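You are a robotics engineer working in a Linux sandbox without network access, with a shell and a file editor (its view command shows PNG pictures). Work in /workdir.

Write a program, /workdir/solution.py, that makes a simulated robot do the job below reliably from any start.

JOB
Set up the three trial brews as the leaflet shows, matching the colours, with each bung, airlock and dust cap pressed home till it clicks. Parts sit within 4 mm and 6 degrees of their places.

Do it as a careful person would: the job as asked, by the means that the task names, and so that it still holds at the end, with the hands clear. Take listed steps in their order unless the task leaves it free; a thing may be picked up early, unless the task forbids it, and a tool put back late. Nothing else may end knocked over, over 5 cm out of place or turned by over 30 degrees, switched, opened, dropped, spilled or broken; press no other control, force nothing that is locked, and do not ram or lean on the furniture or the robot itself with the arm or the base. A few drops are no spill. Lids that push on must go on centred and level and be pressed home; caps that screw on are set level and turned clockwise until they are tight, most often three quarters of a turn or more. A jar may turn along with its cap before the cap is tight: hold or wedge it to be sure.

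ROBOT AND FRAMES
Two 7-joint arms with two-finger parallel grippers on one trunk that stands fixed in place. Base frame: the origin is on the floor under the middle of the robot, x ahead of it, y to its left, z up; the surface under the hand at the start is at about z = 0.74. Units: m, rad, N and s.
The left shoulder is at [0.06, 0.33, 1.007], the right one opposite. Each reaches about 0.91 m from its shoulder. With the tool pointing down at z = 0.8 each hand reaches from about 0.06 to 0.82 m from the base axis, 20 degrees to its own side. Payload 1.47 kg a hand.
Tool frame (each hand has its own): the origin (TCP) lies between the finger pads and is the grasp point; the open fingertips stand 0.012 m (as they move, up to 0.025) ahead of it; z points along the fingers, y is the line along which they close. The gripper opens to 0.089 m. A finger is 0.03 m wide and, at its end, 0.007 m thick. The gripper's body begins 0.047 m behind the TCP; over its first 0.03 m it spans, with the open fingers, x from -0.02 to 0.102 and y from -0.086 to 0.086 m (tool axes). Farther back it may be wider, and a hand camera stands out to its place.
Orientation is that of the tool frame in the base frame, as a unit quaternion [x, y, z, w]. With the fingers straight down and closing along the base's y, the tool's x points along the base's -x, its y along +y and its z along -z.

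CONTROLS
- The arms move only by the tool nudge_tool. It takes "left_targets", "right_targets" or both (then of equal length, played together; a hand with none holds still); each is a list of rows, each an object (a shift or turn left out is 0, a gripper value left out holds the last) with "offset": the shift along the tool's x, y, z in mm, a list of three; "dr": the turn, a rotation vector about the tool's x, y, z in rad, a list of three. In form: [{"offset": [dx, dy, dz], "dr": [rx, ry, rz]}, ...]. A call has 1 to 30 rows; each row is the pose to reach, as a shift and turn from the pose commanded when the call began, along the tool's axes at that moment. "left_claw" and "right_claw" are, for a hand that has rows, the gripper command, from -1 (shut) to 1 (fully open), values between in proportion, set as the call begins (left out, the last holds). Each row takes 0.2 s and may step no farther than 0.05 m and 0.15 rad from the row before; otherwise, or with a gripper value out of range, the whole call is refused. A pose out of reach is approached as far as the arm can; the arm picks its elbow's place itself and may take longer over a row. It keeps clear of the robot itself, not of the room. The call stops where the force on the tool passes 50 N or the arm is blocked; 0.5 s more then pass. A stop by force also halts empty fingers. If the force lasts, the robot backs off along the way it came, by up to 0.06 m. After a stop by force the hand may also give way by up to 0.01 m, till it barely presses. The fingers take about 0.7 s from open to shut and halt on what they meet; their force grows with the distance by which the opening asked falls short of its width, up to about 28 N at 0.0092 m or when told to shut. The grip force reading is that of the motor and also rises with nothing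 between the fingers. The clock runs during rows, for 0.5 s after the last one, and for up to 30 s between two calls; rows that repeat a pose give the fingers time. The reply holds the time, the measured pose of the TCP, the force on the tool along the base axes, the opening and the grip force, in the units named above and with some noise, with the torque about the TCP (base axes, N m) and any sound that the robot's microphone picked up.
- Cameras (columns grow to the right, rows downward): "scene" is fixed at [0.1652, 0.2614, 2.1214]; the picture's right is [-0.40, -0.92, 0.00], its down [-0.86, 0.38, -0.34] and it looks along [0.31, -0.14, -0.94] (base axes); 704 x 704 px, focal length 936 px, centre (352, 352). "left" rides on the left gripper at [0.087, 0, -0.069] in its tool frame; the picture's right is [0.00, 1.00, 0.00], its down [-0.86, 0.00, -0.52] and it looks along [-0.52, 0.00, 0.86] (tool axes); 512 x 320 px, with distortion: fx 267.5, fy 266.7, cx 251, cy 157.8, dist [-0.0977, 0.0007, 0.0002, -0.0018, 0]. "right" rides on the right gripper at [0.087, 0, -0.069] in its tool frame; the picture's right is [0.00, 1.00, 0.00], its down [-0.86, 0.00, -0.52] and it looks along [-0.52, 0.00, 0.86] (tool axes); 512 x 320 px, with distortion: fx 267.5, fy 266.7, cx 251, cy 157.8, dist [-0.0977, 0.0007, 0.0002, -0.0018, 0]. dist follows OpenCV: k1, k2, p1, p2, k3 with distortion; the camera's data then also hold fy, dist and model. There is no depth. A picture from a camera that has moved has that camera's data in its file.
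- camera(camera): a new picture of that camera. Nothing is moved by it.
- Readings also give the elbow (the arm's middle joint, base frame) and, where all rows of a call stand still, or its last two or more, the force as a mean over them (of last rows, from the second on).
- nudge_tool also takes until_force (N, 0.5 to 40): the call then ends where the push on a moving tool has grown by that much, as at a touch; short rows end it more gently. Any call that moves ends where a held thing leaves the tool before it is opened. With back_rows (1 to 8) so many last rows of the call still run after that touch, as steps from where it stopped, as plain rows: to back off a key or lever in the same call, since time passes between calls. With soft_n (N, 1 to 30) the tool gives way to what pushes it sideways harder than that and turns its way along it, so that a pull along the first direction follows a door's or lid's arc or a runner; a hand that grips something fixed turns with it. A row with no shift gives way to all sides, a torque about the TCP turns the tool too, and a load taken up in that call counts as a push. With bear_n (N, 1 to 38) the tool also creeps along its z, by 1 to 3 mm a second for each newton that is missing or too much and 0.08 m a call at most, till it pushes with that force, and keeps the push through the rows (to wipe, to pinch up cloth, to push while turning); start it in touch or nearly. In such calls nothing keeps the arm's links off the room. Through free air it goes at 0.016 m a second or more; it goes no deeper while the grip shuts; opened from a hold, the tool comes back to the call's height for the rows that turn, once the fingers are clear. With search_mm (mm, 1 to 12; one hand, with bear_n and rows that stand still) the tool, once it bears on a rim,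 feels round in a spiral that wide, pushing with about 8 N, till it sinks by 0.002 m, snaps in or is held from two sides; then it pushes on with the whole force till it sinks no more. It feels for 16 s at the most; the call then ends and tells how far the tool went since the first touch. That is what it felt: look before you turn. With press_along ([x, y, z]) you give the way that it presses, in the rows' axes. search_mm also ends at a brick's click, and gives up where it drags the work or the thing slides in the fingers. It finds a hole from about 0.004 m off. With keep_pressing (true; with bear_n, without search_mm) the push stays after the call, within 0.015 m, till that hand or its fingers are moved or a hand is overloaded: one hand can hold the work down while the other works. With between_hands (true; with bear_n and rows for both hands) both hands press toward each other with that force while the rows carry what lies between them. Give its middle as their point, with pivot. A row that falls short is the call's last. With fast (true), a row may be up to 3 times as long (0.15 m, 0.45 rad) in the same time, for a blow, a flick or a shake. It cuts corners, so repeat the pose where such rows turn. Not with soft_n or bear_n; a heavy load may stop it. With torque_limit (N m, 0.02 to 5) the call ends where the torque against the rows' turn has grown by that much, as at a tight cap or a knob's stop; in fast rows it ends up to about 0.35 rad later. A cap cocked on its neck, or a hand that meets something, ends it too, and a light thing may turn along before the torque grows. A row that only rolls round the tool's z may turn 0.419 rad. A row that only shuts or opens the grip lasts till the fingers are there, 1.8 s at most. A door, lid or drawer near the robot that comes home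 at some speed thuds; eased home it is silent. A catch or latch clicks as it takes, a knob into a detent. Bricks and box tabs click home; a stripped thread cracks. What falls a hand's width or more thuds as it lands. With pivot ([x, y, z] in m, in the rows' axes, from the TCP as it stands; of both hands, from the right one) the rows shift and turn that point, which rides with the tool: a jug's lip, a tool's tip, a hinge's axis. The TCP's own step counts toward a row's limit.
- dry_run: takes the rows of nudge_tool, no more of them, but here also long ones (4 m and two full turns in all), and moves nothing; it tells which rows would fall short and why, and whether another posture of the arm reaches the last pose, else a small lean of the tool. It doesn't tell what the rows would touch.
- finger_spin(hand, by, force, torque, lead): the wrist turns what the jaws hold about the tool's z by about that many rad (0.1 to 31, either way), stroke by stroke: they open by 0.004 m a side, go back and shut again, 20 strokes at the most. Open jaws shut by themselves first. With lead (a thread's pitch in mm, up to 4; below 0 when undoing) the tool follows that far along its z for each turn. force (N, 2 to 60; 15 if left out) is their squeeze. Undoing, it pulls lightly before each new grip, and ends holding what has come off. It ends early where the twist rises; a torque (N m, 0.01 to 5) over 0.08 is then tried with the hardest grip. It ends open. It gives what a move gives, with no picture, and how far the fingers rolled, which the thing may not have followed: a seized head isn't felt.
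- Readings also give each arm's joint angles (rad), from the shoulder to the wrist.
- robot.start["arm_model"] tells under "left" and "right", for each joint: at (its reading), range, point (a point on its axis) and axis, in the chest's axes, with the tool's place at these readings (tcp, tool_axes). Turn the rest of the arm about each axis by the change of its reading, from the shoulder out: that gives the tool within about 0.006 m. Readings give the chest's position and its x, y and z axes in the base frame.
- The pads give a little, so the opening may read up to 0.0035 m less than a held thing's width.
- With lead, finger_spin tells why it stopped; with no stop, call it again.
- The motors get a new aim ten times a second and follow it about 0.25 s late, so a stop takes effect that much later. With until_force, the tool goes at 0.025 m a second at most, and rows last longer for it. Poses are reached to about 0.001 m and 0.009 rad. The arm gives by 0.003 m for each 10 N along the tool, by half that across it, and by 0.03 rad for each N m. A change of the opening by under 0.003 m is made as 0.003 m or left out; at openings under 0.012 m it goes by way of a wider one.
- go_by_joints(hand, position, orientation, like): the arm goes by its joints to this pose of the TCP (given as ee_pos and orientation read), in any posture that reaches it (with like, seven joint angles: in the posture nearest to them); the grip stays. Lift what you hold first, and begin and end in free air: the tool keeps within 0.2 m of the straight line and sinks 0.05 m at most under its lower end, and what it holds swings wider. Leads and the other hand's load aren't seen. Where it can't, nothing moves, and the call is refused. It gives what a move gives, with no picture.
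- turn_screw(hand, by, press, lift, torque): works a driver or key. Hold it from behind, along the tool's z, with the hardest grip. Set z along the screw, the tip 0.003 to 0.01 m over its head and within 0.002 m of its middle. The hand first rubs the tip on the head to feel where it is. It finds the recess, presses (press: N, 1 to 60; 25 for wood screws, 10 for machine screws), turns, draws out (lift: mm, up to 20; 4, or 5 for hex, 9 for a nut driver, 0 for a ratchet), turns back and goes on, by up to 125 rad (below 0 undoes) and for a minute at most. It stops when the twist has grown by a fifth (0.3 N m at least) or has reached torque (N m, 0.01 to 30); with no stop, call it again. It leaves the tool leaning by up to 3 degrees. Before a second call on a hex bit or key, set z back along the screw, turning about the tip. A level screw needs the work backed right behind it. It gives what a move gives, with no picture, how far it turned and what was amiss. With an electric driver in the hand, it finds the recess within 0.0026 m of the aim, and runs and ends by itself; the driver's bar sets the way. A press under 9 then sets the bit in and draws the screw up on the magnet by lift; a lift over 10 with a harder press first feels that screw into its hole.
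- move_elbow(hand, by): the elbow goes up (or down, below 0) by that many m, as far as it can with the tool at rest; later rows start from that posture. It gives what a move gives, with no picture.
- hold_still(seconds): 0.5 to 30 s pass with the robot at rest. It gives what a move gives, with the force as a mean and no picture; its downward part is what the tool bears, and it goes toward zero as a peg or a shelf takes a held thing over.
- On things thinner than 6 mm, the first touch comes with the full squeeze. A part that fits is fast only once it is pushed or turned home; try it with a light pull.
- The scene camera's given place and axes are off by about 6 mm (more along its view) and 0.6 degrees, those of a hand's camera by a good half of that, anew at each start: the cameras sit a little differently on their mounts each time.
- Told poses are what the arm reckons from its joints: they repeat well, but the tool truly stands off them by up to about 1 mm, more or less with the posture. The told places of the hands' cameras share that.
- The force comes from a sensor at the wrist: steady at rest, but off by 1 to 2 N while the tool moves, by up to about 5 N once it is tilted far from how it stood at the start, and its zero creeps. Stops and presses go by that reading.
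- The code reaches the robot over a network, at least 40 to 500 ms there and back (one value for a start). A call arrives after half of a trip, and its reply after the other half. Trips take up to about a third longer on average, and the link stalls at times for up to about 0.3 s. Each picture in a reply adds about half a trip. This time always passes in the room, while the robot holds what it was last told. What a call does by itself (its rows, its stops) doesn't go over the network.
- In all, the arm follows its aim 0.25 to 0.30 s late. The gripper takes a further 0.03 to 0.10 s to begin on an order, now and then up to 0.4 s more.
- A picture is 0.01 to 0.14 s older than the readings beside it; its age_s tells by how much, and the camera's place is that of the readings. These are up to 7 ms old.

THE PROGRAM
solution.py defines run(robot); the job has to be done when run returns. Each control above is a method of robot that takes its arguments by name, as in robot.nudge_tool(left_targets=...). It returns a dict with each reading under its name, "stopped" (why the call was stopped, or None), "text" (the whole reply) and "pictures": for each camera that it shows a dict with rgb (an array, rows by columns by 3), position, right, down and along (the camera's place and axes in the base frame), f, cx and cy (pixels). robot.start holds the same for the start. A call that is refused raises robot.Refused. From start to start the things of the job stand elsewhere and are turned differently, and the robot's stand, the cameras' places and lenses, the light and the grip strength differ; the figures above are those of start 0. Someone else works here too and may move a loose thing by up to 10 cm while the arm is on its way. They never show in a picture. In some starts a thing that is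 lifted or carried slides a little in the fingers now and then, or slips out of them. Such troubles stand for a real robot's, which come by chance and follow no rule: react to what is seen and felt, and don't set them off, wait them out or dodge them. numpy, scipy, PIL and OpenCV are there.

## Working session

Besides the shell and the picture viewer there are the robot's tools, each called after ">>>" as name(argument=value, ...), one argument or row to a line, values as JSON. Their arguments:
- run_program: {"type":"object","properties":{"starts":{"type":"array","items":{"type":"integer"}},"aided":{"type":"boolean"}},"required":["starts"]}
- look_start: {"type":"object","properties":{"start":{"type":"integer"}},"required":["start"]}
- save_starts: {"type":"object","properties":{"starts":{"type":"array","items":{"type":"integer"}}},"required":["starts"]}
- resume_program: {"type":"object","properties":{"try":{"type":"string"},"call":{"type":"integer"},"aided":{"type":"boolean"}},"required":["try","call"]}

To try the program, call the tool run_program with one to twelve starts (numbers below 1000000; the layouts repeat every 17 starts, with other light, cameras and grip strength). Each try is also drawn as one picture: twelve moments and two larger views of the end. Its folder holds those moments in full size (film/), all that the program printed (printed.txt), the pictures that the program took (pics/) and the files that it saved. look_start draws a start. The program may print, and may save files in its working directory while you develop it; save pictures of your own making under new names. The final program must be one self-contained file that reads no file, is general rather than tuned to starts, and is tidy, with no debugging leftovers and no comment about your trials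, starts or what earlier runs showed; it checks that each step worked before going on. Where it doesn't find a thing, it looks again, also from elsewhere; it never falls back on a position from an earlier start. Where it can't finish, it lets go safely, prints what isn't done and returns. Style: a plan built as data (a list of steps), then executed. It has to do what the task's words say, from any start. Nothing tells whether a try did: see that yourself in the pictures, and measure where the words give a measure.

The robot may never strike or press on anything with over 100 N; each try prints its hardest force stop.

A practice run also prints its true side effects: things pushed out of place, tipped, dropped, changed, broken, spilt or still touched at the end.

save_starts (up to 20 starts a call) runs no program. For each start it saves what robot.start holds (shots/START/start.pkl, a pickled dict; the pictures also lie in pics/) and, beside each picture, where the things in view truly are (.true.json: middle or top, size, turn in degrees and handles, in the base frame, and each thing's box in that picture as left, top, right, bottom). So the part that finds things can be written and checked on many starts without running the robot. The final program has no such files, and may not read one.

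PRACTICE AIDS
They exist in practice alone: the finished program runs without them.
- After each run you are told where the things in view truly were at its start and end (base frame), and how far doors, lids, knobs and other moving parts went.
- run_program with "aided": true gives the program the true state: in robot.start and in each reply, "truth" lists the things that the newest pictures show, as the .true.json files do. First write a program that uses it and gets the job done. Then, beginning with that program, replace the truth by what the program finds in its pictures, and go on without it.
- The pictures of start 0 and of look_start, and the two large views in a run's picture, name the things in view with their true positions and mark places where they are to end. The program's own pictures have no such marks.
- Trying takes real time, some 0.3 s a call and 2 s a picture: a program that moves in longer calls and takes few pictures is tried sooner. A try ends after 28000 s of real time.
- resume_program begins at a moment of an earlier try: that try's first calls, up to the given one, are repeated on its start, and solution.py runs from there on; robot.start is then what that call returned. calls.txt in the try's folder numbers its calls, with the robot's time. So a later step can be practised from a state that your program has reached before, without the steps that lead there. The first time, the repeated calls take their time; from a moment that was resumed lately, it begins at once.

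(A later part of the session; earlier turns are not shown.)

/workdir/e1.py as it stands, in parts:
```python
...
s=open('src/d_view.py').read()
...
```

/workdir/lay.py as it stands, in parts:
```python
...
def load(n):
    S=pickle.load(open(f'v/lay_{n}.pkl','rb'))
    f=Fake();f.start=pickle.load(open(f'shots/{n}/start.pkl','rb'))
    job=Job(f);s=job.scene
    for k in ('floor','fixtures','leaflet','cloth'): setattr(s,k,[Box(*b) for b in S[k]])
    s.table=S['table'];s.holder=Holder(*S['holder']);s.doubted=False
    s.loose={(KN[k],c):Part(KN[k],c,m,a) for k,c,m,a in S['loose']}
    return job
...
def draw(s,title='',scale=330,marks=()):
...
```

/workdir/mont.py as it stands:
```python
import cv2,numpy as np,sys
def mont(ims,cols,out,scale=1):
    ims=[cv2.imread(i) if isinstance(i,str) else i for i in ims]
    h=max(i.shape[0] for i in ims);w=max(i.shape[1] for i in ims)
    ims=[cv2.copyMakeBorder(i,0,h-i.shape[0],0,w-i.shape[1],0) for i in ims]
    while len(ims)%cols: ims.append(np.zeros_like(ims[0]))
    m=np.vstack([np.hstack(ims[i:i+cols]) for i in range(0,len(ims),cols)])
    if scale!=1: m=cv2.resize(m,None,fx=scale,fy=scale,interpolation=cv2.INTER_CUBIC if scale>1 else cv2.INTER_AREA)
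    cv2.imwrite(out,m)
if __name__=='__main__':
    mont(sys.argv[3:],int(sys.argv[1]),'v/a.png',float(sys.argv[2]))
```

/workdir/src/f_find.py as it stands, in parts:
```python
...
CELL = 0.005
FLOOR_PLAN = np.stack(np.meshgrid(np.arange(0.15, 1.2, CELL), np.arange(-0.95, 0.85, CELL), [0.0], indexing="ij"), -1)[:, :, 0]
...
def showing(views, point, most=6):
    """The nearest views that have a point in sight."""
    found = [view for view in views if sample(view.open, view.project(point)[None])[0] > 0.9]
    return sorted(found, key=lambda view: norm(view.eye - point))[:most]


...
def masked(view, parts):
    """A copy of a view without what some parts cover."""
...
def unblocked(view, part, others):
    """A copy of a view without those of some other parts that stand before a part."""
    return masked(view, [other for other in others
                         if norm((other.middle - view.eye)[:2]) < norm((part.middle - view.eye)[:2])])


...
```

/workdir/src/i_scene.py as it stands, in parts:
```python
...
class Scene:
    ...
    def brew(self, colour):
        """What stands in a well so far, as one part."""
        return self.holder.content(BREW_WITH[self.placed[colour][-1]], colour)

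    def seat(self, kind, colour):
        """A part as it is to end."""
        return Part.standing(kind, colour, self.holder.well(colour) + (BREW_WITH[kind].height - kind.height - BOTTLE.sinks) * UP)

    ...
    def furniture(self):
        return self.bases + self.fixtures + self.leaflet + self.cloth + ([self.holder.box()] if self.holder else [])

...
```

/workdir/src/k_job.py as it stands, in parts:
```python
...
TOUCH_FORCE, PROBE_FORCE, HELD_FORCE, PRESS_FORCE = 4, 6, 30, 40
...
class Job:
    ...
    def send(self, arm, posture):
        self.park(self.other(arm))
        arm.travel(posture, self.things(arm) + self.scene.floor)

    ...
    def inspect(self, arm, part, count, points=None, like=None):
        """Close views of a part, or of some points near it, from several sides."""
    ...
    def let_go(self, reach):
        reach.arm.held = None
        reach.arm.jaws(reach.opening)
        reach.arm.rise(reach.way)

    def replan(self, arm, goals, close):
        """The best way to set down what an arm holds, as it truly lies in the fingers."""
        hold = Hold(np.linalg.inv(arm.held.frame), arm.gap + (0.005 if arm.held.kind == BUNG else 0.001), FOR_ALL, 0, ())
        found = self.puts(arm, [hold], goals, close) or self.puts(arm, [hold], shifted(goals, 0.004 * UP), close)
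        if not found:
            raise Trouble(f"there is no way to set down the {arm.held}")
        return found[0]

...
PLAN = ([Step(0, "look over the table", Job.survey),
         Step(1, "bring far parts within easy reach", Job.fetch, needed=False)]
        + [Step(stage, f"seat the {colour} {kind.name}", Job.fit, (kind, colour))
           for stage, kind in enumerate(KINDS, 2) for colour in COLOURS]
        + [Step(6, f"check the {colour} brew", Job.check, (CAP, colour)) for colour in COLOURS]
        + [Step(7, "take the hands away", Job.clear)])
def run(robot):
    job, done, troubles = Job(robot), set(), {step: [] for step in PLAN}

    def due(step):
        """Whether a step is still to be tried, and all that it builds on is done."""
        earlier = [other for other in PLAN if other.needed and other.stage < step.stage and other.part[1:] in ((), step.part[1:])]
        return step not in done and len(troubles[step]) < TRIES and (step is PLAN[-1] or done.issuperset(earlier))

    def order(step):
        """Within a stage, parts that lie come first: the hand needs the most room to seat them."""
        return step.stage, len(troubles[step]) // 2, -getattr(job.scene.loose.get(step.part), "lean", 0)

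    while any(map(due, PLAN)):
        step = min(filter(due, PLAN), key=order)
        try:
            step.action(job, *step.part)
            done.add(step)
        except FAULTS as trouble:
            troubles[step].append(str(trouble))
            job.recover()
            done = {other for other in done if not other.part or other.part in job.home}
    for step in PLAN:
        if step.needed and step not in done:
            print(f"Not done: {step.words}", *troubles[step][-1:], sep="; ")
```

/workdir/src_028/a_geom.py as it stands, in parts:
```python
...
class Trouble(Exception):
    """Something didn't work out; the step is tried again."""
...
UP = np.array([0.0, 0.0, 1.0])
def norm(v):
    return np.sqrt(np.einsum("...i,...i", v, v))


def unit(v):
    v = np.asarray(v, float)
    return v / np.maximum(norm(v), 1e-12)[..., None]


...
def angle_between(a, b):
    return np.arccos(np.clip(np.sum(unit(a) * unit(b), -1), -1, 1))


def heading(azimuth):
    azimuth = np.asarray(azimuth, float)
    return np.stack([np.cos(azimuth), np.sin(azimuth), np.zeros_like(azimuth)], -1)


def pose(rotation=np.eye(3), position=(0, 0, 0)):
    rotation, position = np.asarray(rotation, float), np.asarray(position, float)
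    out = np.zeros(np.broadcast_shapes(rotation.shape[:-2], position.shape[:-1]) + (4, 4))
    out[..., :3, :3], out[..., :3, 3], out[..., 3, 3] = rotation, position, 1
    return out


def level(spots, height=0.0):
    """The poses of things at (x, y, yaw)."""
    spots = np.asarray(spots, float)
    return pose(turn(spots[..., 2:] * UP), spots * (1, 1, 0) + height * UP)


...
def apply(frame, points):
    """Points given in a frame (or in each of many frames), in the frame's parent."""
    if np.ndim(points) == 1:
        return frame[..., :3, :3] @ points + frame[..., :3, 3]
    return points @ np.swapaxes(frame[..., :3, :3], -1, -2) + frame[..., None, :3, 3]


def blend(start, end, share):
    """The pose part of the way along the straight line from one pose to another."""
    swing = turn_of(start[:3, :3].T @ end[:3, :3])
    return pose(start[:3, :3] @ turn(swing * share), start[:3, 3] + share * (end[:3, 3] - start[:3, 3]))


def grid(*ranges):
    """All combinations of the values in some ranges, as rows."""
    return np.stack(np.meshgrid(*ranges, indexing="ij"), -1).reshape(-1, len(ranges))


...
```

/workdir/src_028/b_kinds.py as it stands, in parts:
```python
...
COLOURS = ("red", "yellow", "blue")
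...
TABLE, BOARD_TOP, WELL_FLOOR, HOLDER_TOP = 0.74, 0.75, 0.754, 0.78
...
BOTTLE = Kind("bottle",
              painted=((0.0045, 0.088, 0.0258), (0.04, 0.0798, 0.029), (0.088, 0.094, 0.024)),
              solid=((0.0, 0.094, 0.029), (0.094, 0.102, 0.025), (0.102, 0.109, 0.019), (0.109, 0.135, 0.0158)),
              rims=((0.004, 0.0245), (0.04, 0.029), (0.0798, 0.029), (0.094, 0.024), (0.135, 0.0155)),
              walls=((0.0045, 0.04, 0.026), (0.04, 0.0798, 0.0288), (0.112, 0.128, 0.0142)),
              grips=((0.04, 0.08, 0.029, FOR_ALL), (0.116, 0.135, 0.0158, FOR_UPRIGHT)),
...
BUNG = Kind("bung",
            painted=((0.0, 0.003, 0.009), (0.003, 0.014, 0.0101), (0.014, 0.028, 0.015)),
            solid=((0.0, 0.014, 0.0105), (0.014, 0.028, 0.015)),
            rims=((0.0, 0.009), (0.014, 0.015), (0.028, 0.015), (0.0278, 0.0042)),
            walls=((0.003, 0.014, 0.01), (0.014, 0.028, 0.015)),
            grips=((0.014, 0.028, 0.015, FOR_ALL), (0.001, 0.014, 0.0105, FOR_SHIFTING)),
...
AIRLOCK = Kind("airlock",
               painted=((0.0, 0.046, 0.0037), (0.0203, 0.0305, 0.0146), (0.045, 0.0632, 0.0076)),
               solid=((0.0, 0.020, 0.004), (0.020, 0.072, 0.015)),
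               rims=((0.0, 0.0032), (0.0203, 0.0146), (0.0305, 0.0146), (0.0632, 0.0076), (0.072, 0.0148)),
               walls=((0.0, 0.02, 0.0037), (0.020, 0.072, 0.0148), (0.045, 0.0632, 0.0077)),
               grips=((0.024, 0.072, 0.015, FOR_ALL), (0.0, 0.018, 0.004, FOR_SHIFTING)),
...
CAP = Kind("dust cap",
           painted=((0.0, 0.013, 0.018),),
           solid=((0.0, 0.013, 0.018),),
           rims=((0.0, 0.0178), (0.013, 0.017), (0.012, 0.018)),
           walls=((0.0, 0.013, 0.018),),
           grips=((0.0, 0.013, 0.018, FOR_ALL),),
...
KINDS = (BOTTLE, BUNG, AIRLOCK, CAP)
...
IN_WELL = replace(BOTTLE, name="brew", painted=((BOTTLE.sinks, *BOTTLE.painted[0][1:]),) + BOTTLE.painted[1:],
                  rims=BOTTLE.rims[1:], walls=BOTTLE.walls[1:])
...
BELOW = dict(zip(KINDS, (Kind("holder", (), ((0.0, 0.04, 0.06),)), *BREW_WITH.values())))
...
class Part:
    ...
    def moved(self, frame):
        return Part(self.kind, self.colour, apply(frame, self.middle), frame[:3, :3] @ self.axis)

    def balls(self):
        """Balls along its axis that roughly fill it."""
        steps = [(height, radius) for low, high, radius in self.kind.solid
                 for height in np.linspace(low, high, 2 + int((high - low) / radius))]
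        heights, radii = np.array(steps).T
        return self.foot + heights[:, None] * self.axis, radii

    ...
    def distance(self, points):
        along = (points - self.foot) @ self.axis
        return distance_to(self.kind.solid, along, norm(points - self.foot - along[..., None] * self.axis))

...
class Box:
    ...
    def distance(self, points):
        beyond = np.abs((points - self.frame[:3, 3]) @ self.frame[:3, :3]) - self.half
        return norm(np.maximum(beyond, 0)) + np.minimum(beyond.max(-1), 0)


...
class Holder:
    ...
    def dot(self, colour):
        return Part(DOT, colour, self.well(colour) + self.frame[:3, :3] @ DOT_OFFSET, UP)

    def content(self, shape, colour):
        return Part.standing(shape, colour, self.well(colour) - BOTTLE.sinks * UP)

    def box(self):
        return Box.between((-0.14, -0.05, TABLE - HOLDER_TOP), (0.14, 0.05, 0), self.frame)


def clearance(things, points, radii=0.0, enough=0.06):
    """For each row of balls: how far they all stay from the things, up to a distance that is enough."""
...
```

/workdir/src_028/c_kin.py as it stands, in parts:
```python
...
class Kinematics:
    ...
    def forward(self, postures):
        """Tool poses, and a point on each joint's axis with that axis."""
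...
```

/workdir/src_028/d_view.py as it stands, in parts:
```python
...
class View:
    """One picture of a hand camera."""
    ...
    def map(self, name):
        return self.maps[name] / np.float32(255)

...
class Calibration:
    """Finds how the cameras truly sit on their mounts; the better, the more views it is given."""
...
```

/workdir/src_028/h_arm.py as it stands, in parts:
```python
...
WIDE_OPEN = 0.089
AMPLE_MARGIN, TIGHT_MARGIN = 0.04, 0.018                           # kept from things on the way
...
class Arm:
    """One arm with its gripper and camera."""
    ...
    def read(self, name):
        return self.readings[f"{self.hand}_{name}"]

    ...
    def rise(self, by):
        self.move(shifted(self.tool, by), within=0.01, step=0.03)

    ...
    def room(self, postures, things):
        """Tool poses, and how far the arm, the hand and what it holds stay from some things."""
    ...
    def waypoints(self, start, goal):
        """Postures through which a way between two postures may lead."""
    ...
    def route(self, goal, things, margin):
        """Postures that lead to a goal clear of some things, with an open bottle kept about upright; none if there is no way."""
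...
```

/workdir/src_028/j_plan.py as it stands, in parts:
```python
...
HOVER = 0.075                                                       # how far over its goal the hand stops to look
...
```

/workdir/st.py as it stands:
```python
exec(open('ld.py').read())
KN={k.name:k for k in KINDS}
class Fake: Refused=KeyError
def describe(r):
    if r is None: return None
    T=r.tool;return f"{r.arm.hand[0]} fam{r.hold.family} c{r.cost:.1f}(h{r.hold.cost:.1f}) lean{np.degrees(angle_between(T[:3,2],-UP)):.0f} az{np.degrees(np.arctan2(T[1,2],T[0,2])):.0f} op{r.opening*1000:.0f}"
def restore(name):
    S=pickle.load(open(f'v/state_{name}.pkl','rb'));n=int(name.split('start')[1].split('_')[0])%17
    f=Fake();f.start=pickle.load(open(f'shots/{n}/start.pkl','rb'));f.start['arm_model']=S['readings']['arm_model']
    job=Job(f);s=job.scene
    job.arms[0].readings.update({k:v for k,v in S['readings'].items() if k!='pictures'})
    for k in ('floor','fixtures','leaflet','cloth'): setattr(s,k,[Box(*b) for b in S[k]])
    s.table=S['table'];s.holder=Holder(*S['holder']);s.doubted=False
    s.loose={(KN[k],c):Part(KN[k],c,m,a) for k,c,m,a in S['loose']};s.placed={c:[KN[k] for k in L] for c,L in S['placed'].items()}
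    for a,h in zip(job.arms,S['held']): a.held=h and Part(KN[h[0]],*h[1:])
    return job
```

View /workdir/v/a.png

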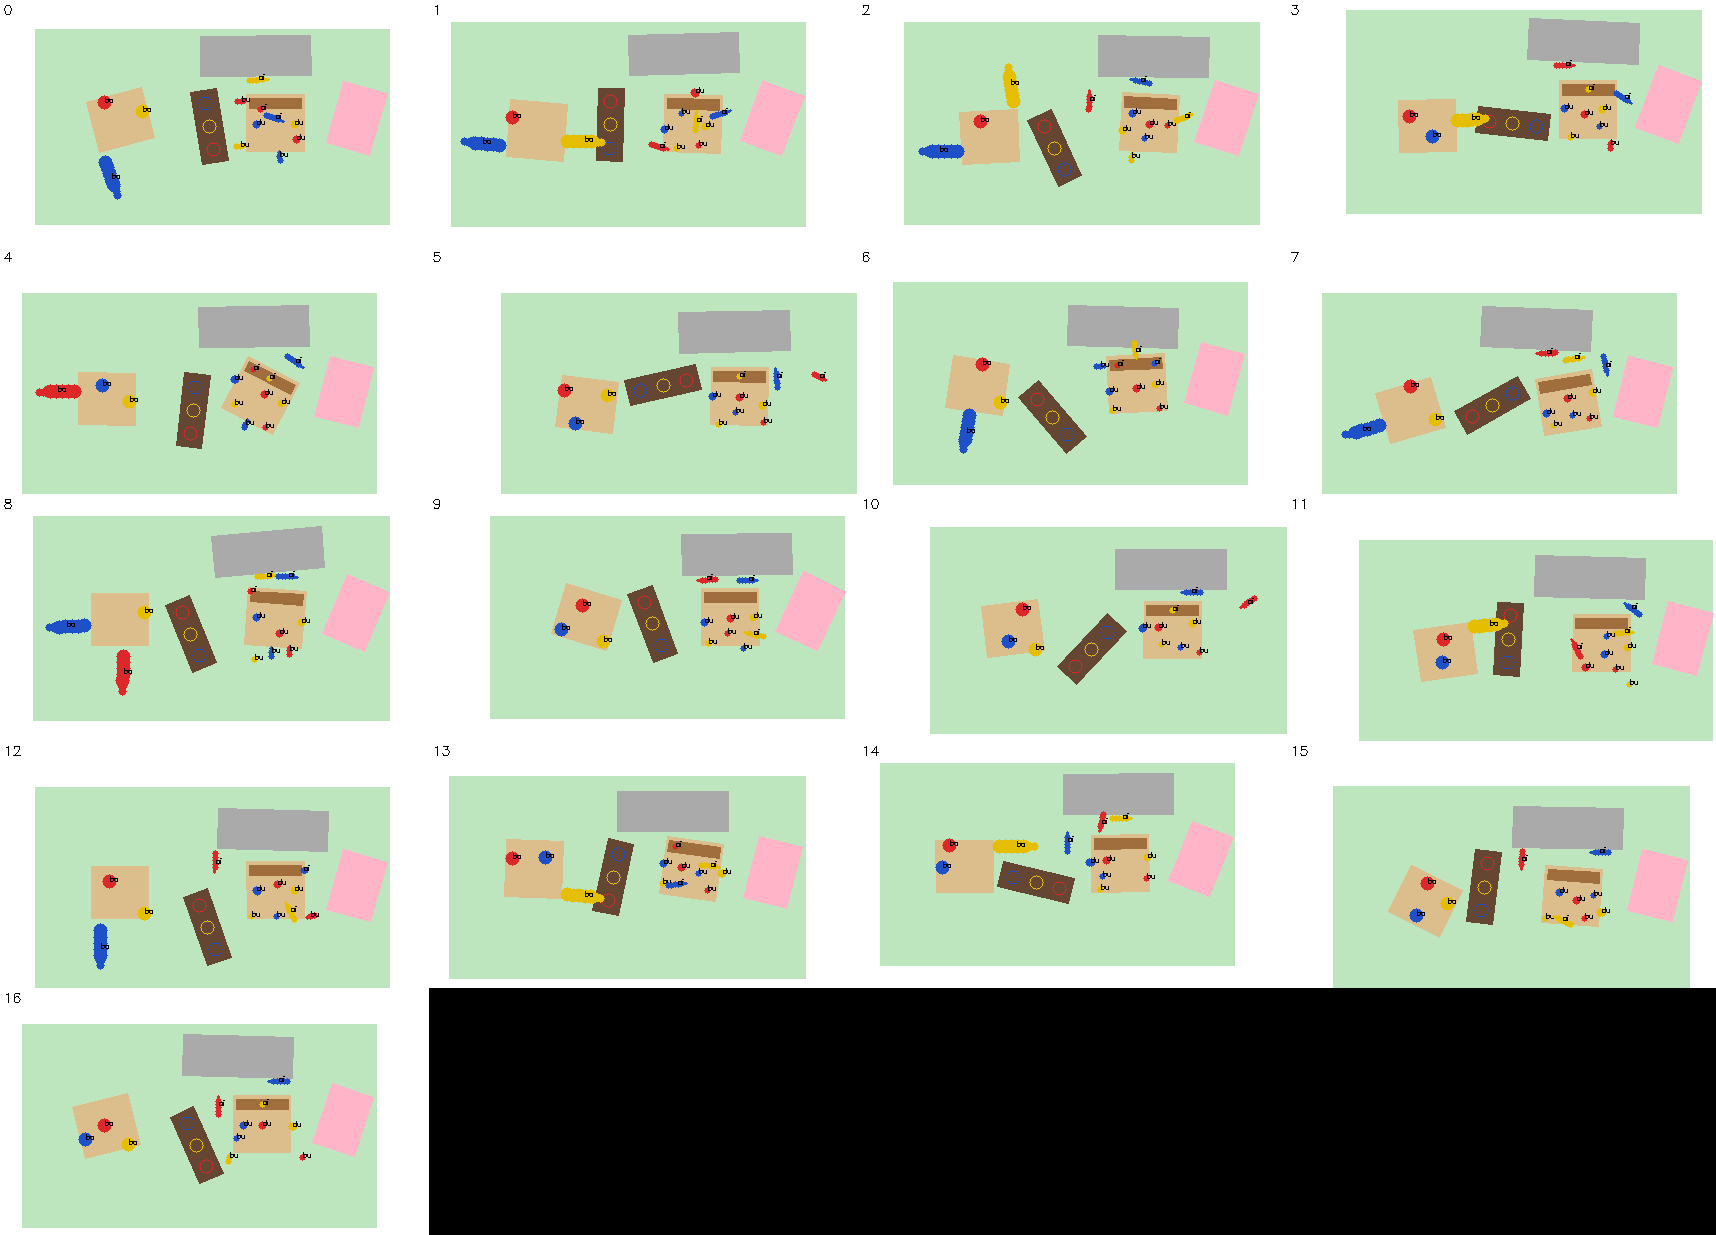

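```bash
cd /workdir && cat > mock.py <<'E'
# python3 mock.py seed0 seed1 : the planner on recombined layouts, with perfect sight and a kinematic robot
import os;os.environ['OMP_NUM_THREADS']=os.environ['OPENBLAS_NUM_THREADS']='1'
exec(open('lay.py').read())
import sys,io,traceback
cv2.setNumThreads(1)
LAY=[pickle.load(open(f'v/lay_{n}.pkl','rb')) for n in range(17)]
def corner(S): return np.array([FLOOR_PLAN[S['table']].min(0)[0],FLOOR_PLAN[S['table']].max(0)[1],0])
def box_points(b): return apply(b.frame,grid(*(np.linspace(-h,h,12) for h in b.half[:2]),[0]))
def make(seed):
    R=np.random.default_rng(seed)
    while True:
        t,a,b,c=R.integers(17,size=4);T,A,B,C=(LAY[i] for i in (t,a,b,c))
        if a in (1,3,11,13): b,B=a,A
        def mover(S,about,j):
            f=pose(position=about)@level(np.r_[R.normal(0,0.008*j,2),R.normal(0,0.03*j)])@pose(position=-about)
            return pose(position=corner(T)-corner(S))@f
        ba=max(A['floor'][1:],key=lambda b:b[0][1,3]);bc=min(C['floor'][1:],key=lambda b:b[0][1,3])
        fa=mover(A,ba[0][:3,3]*(1,1,0),1);fb=fa if a in (1,3,11,13) else mover(B,B['holder'][0][:3,3]*(1,1,0),2);fc=mover(C,bc[0][:3,3]*(1,1,0),1)
        M=lambda f,b:Box(f@b[0],b[1])
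        holder=Holder(fb@B['holder'][0],B['holder'][1])
        floor=[Box(*T['floor'][0]),M(fa,ba),M(fc,bc)];fix=[M(fc,b) for b in C['fixtures'][:-3]]+[Box(*b) for b in T['fixtures'][-3:]]
        leaflet=[M(fc,b) for b in C['leaflet']];cloth=[M(fc,b) for b in LAY[0 if not C['cloth'] else c]['cloth']] if C['cloth'] else []
        parts=[Part(KN[k],col,m,ax).moved(fa) for k,col,m,ax in A['loose'] if k=='bottle']
        perm={k.name:dict(zip(COLOURS,R.permutation(COLOURS))) for k in KINDS}
        parts+=[Part(KN[k],str(perm[k][col]),m,ax).moved(fc) for k,col,m,ax in C['loose'] if k!='bottle']
        hp=box_points(holder.box())*(1,1,0)+0.745*UP
        if clearance(floor[1:]+leaflet,hp[None])[0]<0.002: continue
        if any(clearance([holder.box()],*(lambda m,r:(m[None],r))(*p.balls()))[0]<0.0 for p in parts if not(p.kind==BOTTLE and 0.3<p.lean<1.4)): continue
        break
    f=Fake();f.start=pickle.load(open(f'shots/{t}/start.pkl','rb'));job=Job(f);s=job.scene
    s.floor,s.fixtures,s.leaflet,s.cloth,s.table,s.holder=floor,fix,leaflet,cloth,T['table'],holder
    s.loose={(p.kind,p.colour):p for p in parts};s.doubted=False
    for arm in job.arms: put(arm,arm.parked)
    W.R=R;W.log=[];W.job=job;W.name=f'{seed} t{t} a{a} b{b} c{c}';W.n=0
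    keys=list(s.loose)
    W.moved=keys[R.integers(12)] if R.random()<0.6 else None
    W.slips=keys[R.integers(12)] if R.random()<0.5 else None;W.slip_after=R.integers(1,6)
    W.lost=None;W.first=draw(s,W.name)
    return job
class W: pass
def log(*a): W.log.append(' '.join(map(str,a)))
def put(arm,q,tool=None):
    tool=arm.kinematics.forward(q)[0][0] if tool is None else tool
    arm.readings.update({f'{arm.hand}_joint angles':list(q),f'{arm.hand}_ee_pos':tool[:3,3],f'{arm.hand}_orientation':Rotation.from_matrix(tool[:3,:3]).as_quat()})
    arm.readings['clock']+=2
def free(part,s):
    m,r=part.balls()
    i=((part.middle[:2]-FLOOR_PLAN[0,0,:2])/CELL).astype(int)
    return ndimage.binary_erosion(s.table,iterations=8)[i[0],i[1]] and clearance(s.floor[1:]+s.furniture()+[p for p in s.parts() if (p.kind,p.colour)!=(part.kind,part.colour)],m[None],r-0.0015)[0]>0
def grounded(part,s):
    for z in (TABLE,BOARD_TOP):
        p=replace(part,middle=part.middle+(z-part.lowest+0.0005)*UP)
        if free(p,s) and (z==TABLE or min(b.distance(p.middle*(1,1,0)+0.745*UP) for b in s.floor[1:])<0): return p
def drop(arm):
    part=arm.held.moved(arm.tool);s=W.job.scene
    for k in range(200):
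        ax=heading(W.R.uniform(0,7)) if part.kind!=CAP and (part.kind!=BUNG or W.R.random()<.7) else UP*W.R.choice([-1,1])
        p=grounded(Part(part.kind,part.colour,part.middle+np.r_[W.R.normal(0,0.04+k*0.0005,2),0],ax),s)
        if p: break
    arm.held=None;W.lost=p;W.slips=None;log('SLIP',p,p.middle)
    raise Trouble(f'the {part} slipped')
def line(arm,goal,step=0.02,**o):
    q=arm.posture;start=arm.tool
    for sh in (0.25,0.5,0.75,1):
        q2,ok=arm.kinematics.follow(blend(start,goal,sh)[None],[q]);q=q2[0]
    if not ok[0]: log('short line',norm(arm.kinematics.forward(q)[0][0,:3,3]-goal[:3,3]).round(3))
    put(arm,q,goal);return ''
def swing(arm,start,goal):
    if arm.held and (arm.held.kind,arm.held.colour)==W.slips:
        W.slip_after-=1
        if W.slip_after<=0: put(arm,start+W.R.random()*(goal-start));drop(arm)
    put(arm,goal)
def jaws(arm,gap): arm.readings[f'{arm.hand}_finger_gap']=min(gap,WIDE_OPEN)
Arm.line,Arm.swing,Arm.jaws=line,swing,jaws
def view(arm):
    cam=arm.tool@arm.camera.on_tool
    return View(arm.camera,dict(rgb=None,right=cam[:3,0],down=cam[:3,1],along=cam[:3,2],position=cam[:3,3]),arm.tool,arm.gap)
Arm.view=Arm.look=view
Calibration.solve=lambda s:None
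Job.look_past=lambda job,arm:masked(arm.view(),[arm.held.moved(arm.tool)] if arm.held else [])
def survey(job):
    if W.lost: job.scene.loose[W.lost.kind,W.lost.colour]=W.lost;W.lost=None
    job.scene.doubted=False
    for arm in job.arms: jaws(arm,WIDE_OPEN)
Job.survey=survey;PLAN[0]=replace(PLAN[0],action=survey)
def review(s,views,part):
    key=part.kind,part.colour
    if key==W.moved:
        W.moved=None
        for k in range(50):
            f=level(np.r_[0,0,W.R.normal(0,0.3)])
            p=grounded(Part(part.kind,part.colour,part.middle+W.R.uniform(.04,.1)*heading(W.R.uniform(0,7)),f[:3,:3]@part.axis),s)
            if p and (part.lean<0.1 and part.kind!=AIRLOCK or part.lean>1.1): s.loose[key]=p;log('MOVED',p,p.middle);break
Scene.review=review
def follow(s,views,kind,colour):
    if kind!=BOTTLE: return s.holder.content(BELOW[kind],colour)
    marks=[s.holder.dot(c) for c in COLOURS]+[s.holder.content(IN_WELL,c) for c in s.filled]
    if sum(any(unit(v.eye-m.middle)[2]>0.2 for v in showing([unblocked(v,m,marks[3:]) for v in views],m.middle)) for m in marks)<2: raise Trouble('holder not seen')
Scene.follow=follow
def take(job,part,views,reach):
    arm=reach.arm;log('take',part,part.middle,describe(reach))
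    arm.jaws(reach.opening);job.send(arm,reach.posture);arm.line(reach.tool);arm.jaws(reach.hold.width-(0.005 if part.kind==BUNG else 0.001))
    inside=part.moved(np.linalg.inv(arm.tool));axis = unit(inside.axis * (1, 0, 1)) if abs(inside.axis[1]) < 0.7 else unit(inside.axis * (0, 1, 0))
    arm.held=replace(inside,middle=inside.middle*(1,0,1),axis=axis);del job.scene.loose[part.kind,part.colour];arm.rise(HOVER*UP)
Job.take=take
def set_aside(job,arm,goals):
    reach=job.replan(arm,goals,[]);job.send(arm,reach.posture);arm.line(reach.tool)
    part=arm.held.moved(arm.tool);part=replace(part,middle=part.middle+(TABLE-part.lowest)*UP);log('aside',part,part.middle)
    job.scene.loose[part.kind,part.colour]=part;job.let_go(reach)
Job.set_aside=set_aside
Job.enter=lambda job,arm,seated,kind,hops:(arm.line(seated),True)[1]
Job.push=lambda job,arm,seated,force:force==PRESS_FORCE or W.R.random()<0.8
def examine(job,arm,kind,colour):
    job.inspect(arm,job.scene.brew(colour),3);return job.scene.seat(kind,colour)
Job.examine=examine
_recover=Job.recover
def recover(job):
    e=sys.exc_info()[1];log('TROUBLE',type(e).__name__,e,[f.name for f in traceback.extract_tb(e.__traceback__)][1:]);_recover(job)
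Job.recover=recover
_Job=Job
def trial(seed):
    global Job
    Job=_Job;job=make(seed);Job=lambda robot:job;out=io.StringIO();t=time.process_time()
    with contextlib.redirect_stdout(out): run(None)
    Job=_Job;bad=[l for l in out.getvalue().split('\n') if l.startswith('Not done')]
    tr=[l for l in W.log if l.startswith('TROUBLE') and 'slipped' not in l]
    print(W.name,'FAIL' if bad else 'ok',f'{time.process_time()-t:.0f}s takes',sum(l.startswith('take') for l in W.log),'short',sum(l.startswith('short') for l in W.log),'troubles',len(tr),sorted(set(l[16:] for l in tr))[:2],flush=True)
    open(f'mock/{seed}.txt','w').write('\n'.join(W.log+bad))
    if bad or tr: cv2.imwrite(f'mock/{seed}.png',np.hstack([W.first,draw(job.scene,'end')]))
    return job
if sys.argv[0].endswith('mock.py'):
    os.makedirs('mock',exist_ok=True)
    for seed in (map(int,sys.argv[1].split(',')) if len(sys.argv)==2 else range(int(sys.argv[1]),int(sys.argv[2]))): trial(seed)
E
(timeout 500 python3 mock.py 0 3 > m0.txt 2>&1 &  timeout 500 python3 mock.py 3 6 > m1.txt 2>&1; wait); cat m0.txt m1.txt | cut -c1-300
```

```text
0 t14 a10 b8 c4 ok 59s takes 12 short 0 troubles 0 []
1 t8 a8 b12 c16 ok 70s takes 16 short 0 troubles 0 []
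2 t14 a4 b1 c5 ok 39s takes 12 short 0 troubles 0 []
3 t13 a1 b1 c4 ok 49s takes 13 short 0 troubles 1 ["there is no way to look at the yellow dot ['fit', 'place', 'insert', 'aim', 'inspect']"]
4 t12 a16 b14 c8 ok 65s takes 15 short 0 troubles 0 []
5 t11 a13 b13 c13 ok 47s takes 12 short 0 troubles 0 []
```

```bash
cd /workdir && (python3 mock.py 6 66 > m0.txt 2>&1 & python3 mock.py 66 126 > m1.txt 2>&1; wait); echo done
```

```text
Still running in the background as job /tmp/bash_jobs.1000/4b1bbb36eee7 (pid 11424).
```

```bash
cd /workdir; cat m0.txt m1.txt | wc -l; cat m0.txt m1.txt | grep -v "troubles 0" | cut -c1-330
```

```text
44
9 t7 a14 b16 c4 ok 60s takes 14 short 0 troubles 1 ["there is no way to look at the yellow dot ['fit', 'place', 'insert', 'aim', 'inspect']"]
20 t15 a4 b4 c7 ok 54s takes 16 short 0 troubles 3 ["ere is no clear way for the arm ['fit', 'place', 'insert', 'send', 'travel']"]
23 t0 a11 b11 c10 FAIL 130s takes 45 short 0 troubles 7 ["there is no way to bring the red bottle to its place ['fit', 'place']"]
78 t12 a7 b3 c15 ok 46s takes 15 short 0 troubles 1 ["ere is no clear way for the arm ['fit', 'place', 'insert', 'send', 'travel']"]
88 t8 a3 b3 c11 ok 58s takes 16 short 0 troubles 1 ["ere is no clear way for the arm ['fit', 'place', 'insert', 'send', 'travel']"]
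```

```bash
cd /workdir && head -24 mock/23.txt | cut -c1-200; echo; head -20 mock/20.txt | cut -c1-200; echo; grep -B2 -A3 TROUB mock/78.txt mock/88.txt mock/9.txt mock/3.txt | cut -c1-200; python3 - <<'E'
import cv2
from mont import mont
mont([cv2.imread(f'mock/{n}.png')[:, :544] for n in (23,20,78,88,9,3)],3,'v/a.png',1.0)
E
```

```text
take red airlock [ 0.811 -0.326  0.755] r fam(0.0, 75, 1) c4.7(h1.2) lean22 az50 op16
aside red airlock [ 0.455 -0.25   0.755]
take yellow bottle [0.752 0.15  0.798] l fam(0.04, 60, 1) c1.2(h0.6) lean13 az12 op74
MOVED red bottle [0.783 0.35  0.808]
take red bottle [0.783 0.35  0.808] l fam(0.116, 30, 1) c0.1(h0.1) lean30 az30 op48
SLIP red bottle [0.695 0.185 0.769]
TROUBLE Trouble the red bottle slipped ['fit', 'place', 'insert', 'aim', 'inspect', 'send', 'travel', 'swing', 'drop']
take red bottle [0.695 0.185 0.769] l fam(0.04, 90, 1) c1.4(h0.7) lean15 az-73 op74
aside red bottle [ 0.435 -0.085  0.769]
take red bottle [ 0.435 -0.085  0.769] l fam(0.04, 75, 1) c0.7(h0.4) lean15 az90 op74
aside red bottle [0.45  0.255 0.769]
take red bottle [0.45  0.255 0.769] l fam(0.04, 75, 1) c0.6(h0.3) lean15 az90 op74
aside red bottle [ 0.435 -0.085  0.769]
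take red bottle [ 0.435 -0.085  0.769] l fam(0.04, 75, 1) c0.7(h0.3) lean15 az60 op74
aside red bottle [0.45  0.255 0.769]
take red bottle [0.45  0.255 0.769] l fam(0.04, 75, 1) c0.7(h0.4) lean15 az90 op74
aside red bottle [ 0.435 -0.085  0.769]
TROUBLE Trouble there is no way to bring the red bottle to its place ['fit', 'place']
take blue bottle [0.604 0.327 0.818] l fam(0.116, 15, 1) c0.1(h0.0) lean15 az30 op48
take red bottle [ 0.435 -0.085  0.769] l fam(0.04, 75, 1) c0.5(h0.3) lean15 az60 op74
aside red bottle [0.45  0.255 0.769]
take red bottle [0.45  0.255 0.769] l fam(0.04, 60, 1) c0.6(h0.3) lean30 az90 op74
aside red bottle [ 0.435 -0.085  0.769]
take red bottle [ 0.435 -0.085  0.769] l fam(0.04, 60, 1) c0.6(h0.3) lean30 az60 op74

take blue airlock [ 0.733 -0.235  0.756] r fam('ends', 1) c2.5(h1.3) lean45 az3 op88
aside blue airlock [ 0.31  -0.26   0.755]
take red bottle [0.602 0.487 0.769] l fam(0.04, 75, 1) c0.6(h0.4) lean15 az-88 op74
TROUBLE NoWay there is no clear way for the arm ['fit', 'place', 'insert', 'send', 'travel']
aside red bottle [0.415 0.265 0.769]
take red bottle [0.415 0.265 0.769] l fam(0.04, 60, 1) c0.6(h0.3) lean30 az90 op74
TROUBLE NoWay there is no clear way for the arm ['fit', 'place', 'insert', 'send', 'travel']
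aside red bottle [0.415 0.265 0.769]
take yellow bottle [0.567 0.21  0.818] l fam(0.116, 15, 1) c0.1(h0.0) lean15 az15 op48
take blue bottle [0.628 0.312 0.818] l fam(0.116, 15, 1) c0.2(h0.0) lean15 az-45 op48
take red bottle [0.415 0.265 0.769] l fam(0.04, 60, 1) c0.4(h0.3) lean30 az90 op74
TROUBLE NoWay there is no clear way for the arm ['fit', 'place', 'insert', 'send', 'travel']
aside red bottle [0.565 0.12  0.807]
take red bottle [0.565 0.12  0.807] r fam(0.116, 15, 1) c0.2(h0.0) lean15 az90 op48
take red bung [ 0.481 -0.402  0.764] r fam(0.014, 0, 1) c0.4(h0.2) lean0 az0 op46
take yellow bung [ 0.496 -0.335  0.764] r fam(0.014, 0, 1) c0.3(h0.2) lean0 az0 op46
take blue bung [ 0.456 -0.261  0.764] r fam(0.014, 0, 1) c0.3(h0.2) lean0 az0 op46
take yellow airlock [ 0.711 -0.345  0.756] r fam(0.024, 75, 1) c1.7(h0.6) lean19 az-83 op46
take red airlock [ 0.684 -0.464  0.755] r fam(0.024, 90, 1) c0.8(h0.6) lean1 az-168 op46
take blue airlock [ 0.31  -0.26   0.755] r fam(0.024, 90, -1) c3.4(h0.9) lean15 az150 op46

mock/78.txt-take yellow bottle [0.479 0.22  0.818] l fam(0.116, 15, 1) c0.1(h0.0) lean15 az-45 op48
mock/78.txt-SLIP yellow bottle [0.425 0.051 0.769]
mock/78.txt:TROUBLE Trouble the yellow bottle slipped ['fit', 'place', 'insert', 'aim', 'inspect', 'send', 'travel', 'swing', 'drop']
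mock/78.txt-take yellow bottle [0.425 0.051 0.769] l fam(0.04, 60, 1) c2.8(h1.2) lean41 az53 op74
mock/78.txt:TROUBLE NoWay there is no clear way for the arm ['fit', 'place', 'insert', 'send', 'travel']
mock/78.txt-aside yellow bottle [ 0.33  -0.155  0.807]
mock/78.txt-take yellow bottle [ 0.33  -0.155  0.807] l fam(0.116, 0, 1) c0.0(h0.0) lean0 az-114 op48
mock/78.txt-take red bung [ 0.572 -0.339  0.764] r fam(0.014, 0, 1) c0.5(h0.3) lean0 az0 op46
--
mock/88.txt-aside red bung [ 0.38  -0.39   0.755]
mock/88.txt-take red bung [ 0.38  -0.39   0.755] r fam(0.014, 90, 1) c1.8(h0.9) lean0 az125 op46
mock/88.txt:TROUBLE NoWay there is no clear way for the arm ['fit', 'place', 'insert', 'send', 'travel']
mock/88.txt-aside red bung [0.45  0.24  0.756]
mock/88.txt-take red bung [0.45  0.24  0.756] r fam(0.014, 75, 1) c1.1(h0.8) lean15 az90 op46
mock/88.txt-take yellow bung [ 0.709 -0.27   0.764] r fam(0.014, 0, 1) c0.3(h0.2) lean0 az0 op46
--
mock/88.txt-take yellow airlock [ 0.814 -0.371  0.757] r fam(0.024, 60, -1) c2.9(h1.3) lean31 az53 op46
mock/88.txt-SLIP yellow airlock [ 0.64  -0.218  0.766]
mock/88.txt:TROUBLE Trouble the yellow airlock slipped ['fit', 'place', 'insert', 'aim', 'inspect', 'send', 'travel', 'swing', 'drop']
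mock/88.txt-take red airlock [ 0.445 -0.23   0.755] r fam(0.024, 75, 1) c0.8(h0.6) lean15 az-90 op46
mock/88.txt-take yellow airlock [ 0.64  -0.218  0.766] r fam(0.024, 90, 1) c3.1(h1.7) lean0 az-114 op46
mock/88.txt-take blue airlock [ 0.666 -0.154  0.766] r fam(0.024, 30, -1) c1.1(h0.7) lean59 az27 op46
--
mock/9.txt-take yellow bottle [0.638 0.148 0.77 ] l fam(0.04, 60, -1) c1.1(h0.5) lean30 az91 op74
mock/9.txt:TROUBLE Trouble there is no way to look at the yellow dot ['fit', 'place', 'insert', 'aim', 'inspect']
mock/9.txt-aside yellow bottle [0.395 0.26  0.807]
mock/9.txt-take red bottle [0.633 0.405 0.817] l fam(0.116, 0, 1) c0.2(h0.0) lean0 az0 op48
mock/9.txt-take yellow bottle [0.395 0.26  0.807] l fam(0.116, 0, 1) c0.2(h0.0) lean0 az-175 op48
--
mock/9.txt-take yellow dust cap [ 0.539 -0.337  0.756] r fam(0.0, 0, 1) c0.6(h0.4) lean0 az0 op52
mock/9.txt-SLIP yellow dust cap [ 0.456 -0.149  0.747]
mock/9.txt:TROUBLE Trouble the yellow dust cap slipped ['fit', 'place', 'insert', 'aim', 'inspect', 'send', 'travel', 'swing', 'drop']
mock/9.txt-take yellow dust cap [ 0.456 -0.149  0.747] r fam(0.0, 0, 1) c0.5(h0.4) lean0 az0 op52
mock/9.txt-take blue dust cap [ 0.58  -0.274  0.756] r fam(0.0, 0, 1) c0.6(h0.4) lean0 az0 op52
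--
mock/3.txt-take blue bottle [0.593 0.616 0.772] l fam(0.04, 75, 1) c0.8(h0.4) lean13 az-100 op74
mock/3.txt-take yellow bottle [0.561 0.203 0.783] l fam(0.04, 90, 1) c1.2(h0.5) lean21 az-140 op74
mock/3.txt:TROUBLE Trouble there is no way to look at the yellow dot ['fit', 'place', 'insert', 'aim', 'inspect']
mock/3.txt-aside yellow bottle [0.425 0.28  0.769]
mock/3.txt-take yellow bottle [0.425 0.28  0.769] l fam(0.04, 60, -1) c0.9(h0.5) lean30 az90 op74
mock/3.txt-take red bottle [0.657 0.479 0.818] l fam(0.116, 15, 1) c0.1(h0.0) lean15 az-30 op48
```

View /workdir/v/a.png

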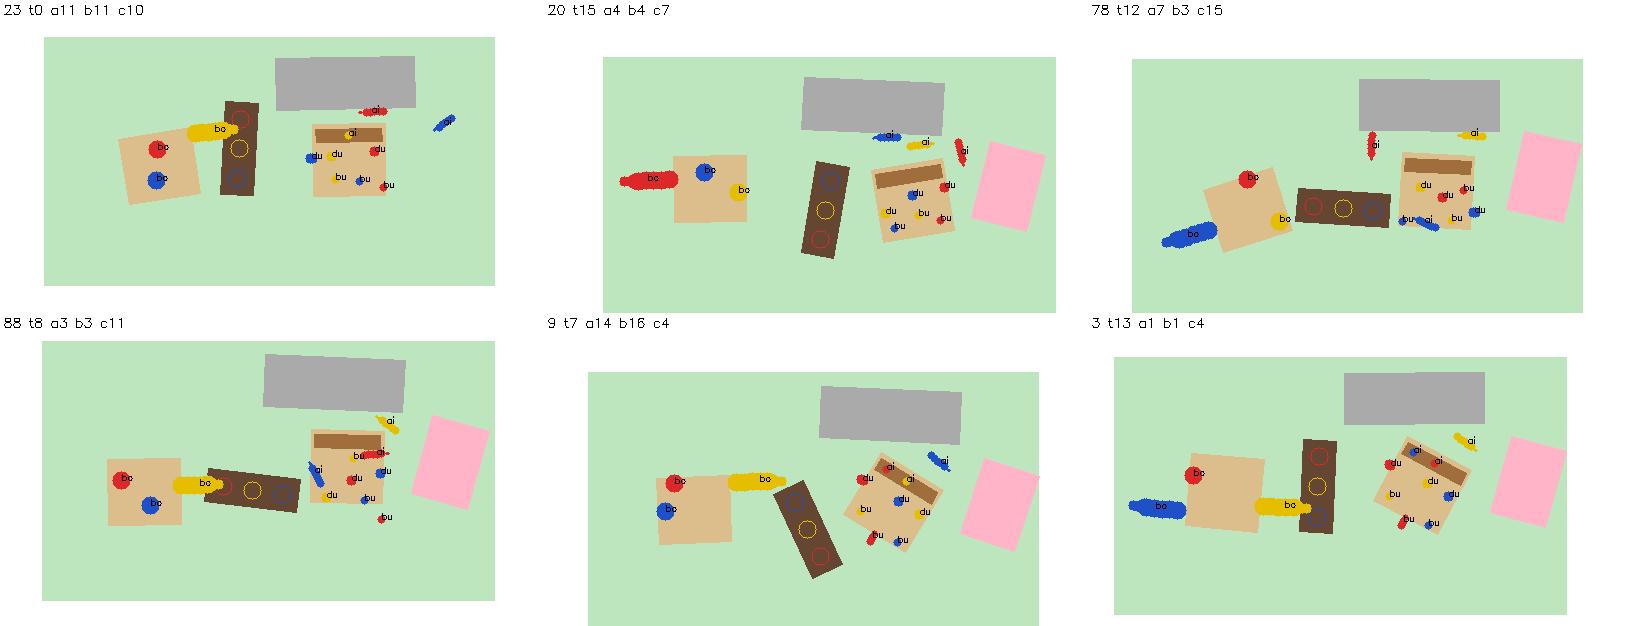

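```bash
cd /workdir && cat > q22.py <<'E'
import sys;seed=int(sys.argv[1]);sys.argv=['x']
exec(open('mock.py').read())
class Halt(BaseException): pass
tr=Arm.travel
def travel(arm,goal,things):
    try: tr(arm,goal,things)
    except NoWay:
        if sys._getframe(2).f_code.co_name in('inspect','survey'): raise
        print('from',arm.hand,arm.posture,'\n  to',goal,'held',arm.held)
        tools,rooms=arm.room(np.linspace(arm.posture,goal,21),things)
        print('rooms',rooms.round(3));print('z',tools[:,2,3].round(2))
        if arm.held: print('lean',angle_between(tools[:,:3,:3]@arm.held.axis,UP).round(2))
        print('ways',len(arm.waypoints(arm.posture,goal)))
        if arm.held and arm.held.kind.liquid:
            h=arm.held;arm.held=replace(h,kind=replace(BOTTLE,liquid=False));print('without lean limit',len(arm.route(goal,things,TIGHT_MARGIN)));arm.held=h
        for k in range(4):
            arm.readings['clock']+=7;print('again',len(arm.route(goal,things,TIGHT_MARGIN)))
        raise Halt()
Arm.travel=travel
try: trial(seed)
except Halt: pass
E
for s in 20 78 88; do echo == $s; python3 q22.py $s; done; cat m0.txt m1.txt | wc -l; cat m0.txt m1.txt | grep -v "troubles 0" | cut -c1-330
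```

```text
== 20
== 78
== 88
73
9 t7 a14 b16 c4 ok 60s takes 14 short 0 troubles 1 ["there is no way to look at the yellow dot ['fit', 'place', 'insert', 'aim', 'inspect']"]
20 t15 a4 b4 c7 ok 54s takes 16 short 0 troubles 3 ["ere is no clear way for the arm ['fit', 'place', 'insert', 'send', 'travel']"]
23 t0 a11 b11 c10 FAIL 130s takes 45 short 0 troubles 7 ["there is no way to bring the red bottle to its place ['fit', 'place']"]
30 t1 a4 b12 c7 ok 57s takes 15 short 0 troubles 1 ["ere is no clear way for the arm ['fit', 'place', 'insert', 'send', 'travel']"]
78 t12 a7 b3 c15 ok 46s takes 15 short 0 troubles 1 ["ere is no clear way for the arm ['fit', 'place', 'insert', 'send', 'travel']"]
88 t8 a3 b3 c11 ok 58s takes 16 short 0 troubles 1 ["ere is no clear way for the arm ['fit', 'place', 'insert', 'send', 'travel']"]
91 t12 a4 b6 c15 ok 51s takes 14 short 0 troubles 1 ["ere is no clear way for the arm ['fit', 'place', 'insert', 'send', 'travel']"]
```

```bash
cd /workdir && sed -i 's/^class Halt/import functools;print=functools.partial(print,file=sys.stderr)\nclass Halt/' q22.py && for s in 20 78 88 30 91; do echo == $s; python3 q22.py $s 2>&1; done
```

```text
== 20
from left [ 1.703  0.687  0.018  2.347  1.259 -1.286 -0.109] 
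  to [ 1.32   0.697 -0.098  1.675 -1.016  1.645  2.438] held red bottle
rooms [ 0.05   0.024  0.002 -0.016 -0.031 -0.044 -0.055 -0.065 -0.074 -0.083 -0.09  -0.097 -0.102 -0.103 -0.101 -0.093 -0.078 -0.057 -0.026 -0.027  0.02 ]
z [0.88 0.85 0.83 0.81 0.79 0.77 0.75 0.74 0.72 0.71 0.7  0.7  0.69 0.69 0.7  0.71 0.73 0.76 0.8  0.84 0.89]
lean [0.   0.19 0.37 0.54 0.69 0.83 0.95 1.06 1.14 1.2  1.24 1.25 1.22 1.16 1.08 0.96 0.81 0.64 0.44 0.23 0.  ]
ways 28
without lean limit 3
again 0
again 0
again 0
again 0
== 78
from left [ 0.969 -0.1    0.001  2.768 -1.855  0.839  2.612] 
  to [ 1.048  0.494 -0.001  2.258  1.298 -0.893 -0.436] held yellow bottle
rooms [ 0.025  0.001 -0.018 -0.031 -0.039 -0.042 -0.04  -0.035 -0.027 -0.017 -0.006  0.006  0.018  0.028  0.038  0.028  0.005 -0.022 -0.046 -0.013  0.02 ]
z [0.85 0.83 0.81 0.8  0.79 0.79 0.79 0.79 0.8  0.81 0.82 0.83 0.84 0.85 0.86 0.87 0.88 0.88 0.89 0.89 0.89]
lean [0.   0.15 0.29 0.42 0.53 0.62 0.7  0.75 0.78 0.79 0.78 0.76 0.72 0.66 0.59 0.52 0.43 0.34 0.23 0.12 0.  ]
ways 26
without lean limit 3
again 0
again 0
again 0
again 0
== 88
from right [ 1.183  1.185 -0.153  0.951 -1.55   1.34   2.143] 
  to [ 1.094  0.743 -0.116  1.514 -1.705  1.29   2.284] held red bung
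rooms [0.022 0.021 0.02  0.019 0.018 0.018 0.018 0.018 0.018 0.018 0.019 0.02  0.021 0.022 0.024 0.026 0.028 0.03  0.033 0.035 0.038]
z [0.91 0.92 0.92 0.92 0.93 0.93 0.94 0.94 0.94 0.95 0.95 0.95 0.96 0.96 0.96 0.97 0.97 0.97 0.98 0.98 0.98]
lean [0. 0. 0. 0. 0. 0. 0. 0. 0. 0. 0. 0. 0. 0. 0. 0. 0. 0. 0. 0. 0.]
ways 31
again 0
again 0
again 0
again 0
== 30
from left [ 1.445  0.34  -0.039  2.288 -1.561  1.26   2.608] 
  to [ 0.148  0.467  0.029  2.028  1.995  0.942 -2.543] held red bottle
rooms [ 0.045  0.025  0.01  -0.    -0.007 -0.009 -0.008 -0.012 -0.021 -0.025 -0.024 -0.017 -0.005  0.004 -0.01  -0.001 -0.007 -0.018 -0.007  0.006  0.02 ]
z [0.88 0.86 0.84 0.82 0.8  0.79 0.78 0.77 0.76 0.76 0.76 0.77 0.78 0.79 0.8  0.81 0.83 0.85 0.86 0.88 0.89]
lean [0.   0.25 0.5  0.75 0.99 1.23 1.44 1.62 1.76 1.84 1.84 1.78 1.65 1.49 1.29 1.08 0.86 0.64 0.42 0.2  0.  ]
ways 28
without lean limit 2
again 0
again 0
again 0
again 0
== 91
from left [-0.683  0.144  0.019  2.594  1.376  1.366 -2.73 ] 
  to [ 0.908  0.98  -0.098  1.156 -0.755  2.038  2.422] held red bottle
rooms [ 0.033  0.038  0.045  0.048  0.039  0.011 -0.01  -0.013 -0.009 -0.004 -0.016 -0.021 -0.022 -0.037 -0.047 -0.026 -0.012  0.004  0.008  0.005  0.02 ]
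z [0.87 0.87 0.87 0.87 0.86 0.85 0.85 0.84 0.84 0.83 0.82 0.82 0.82 0.82 0.82 0.83 0.84 0.85 0.86 0.87 0.89]
lean [0.   0.23 0.46 0.7  0.95 1.19 1.44 1.68 1.91 2.11 2.26 2.32 2.26 2.1  1.87 1.6  1.3  0.99 0.67 0.34 0.  ]
ways 24
without lean limit 2
again 0
again 4
again 0
again 0
```

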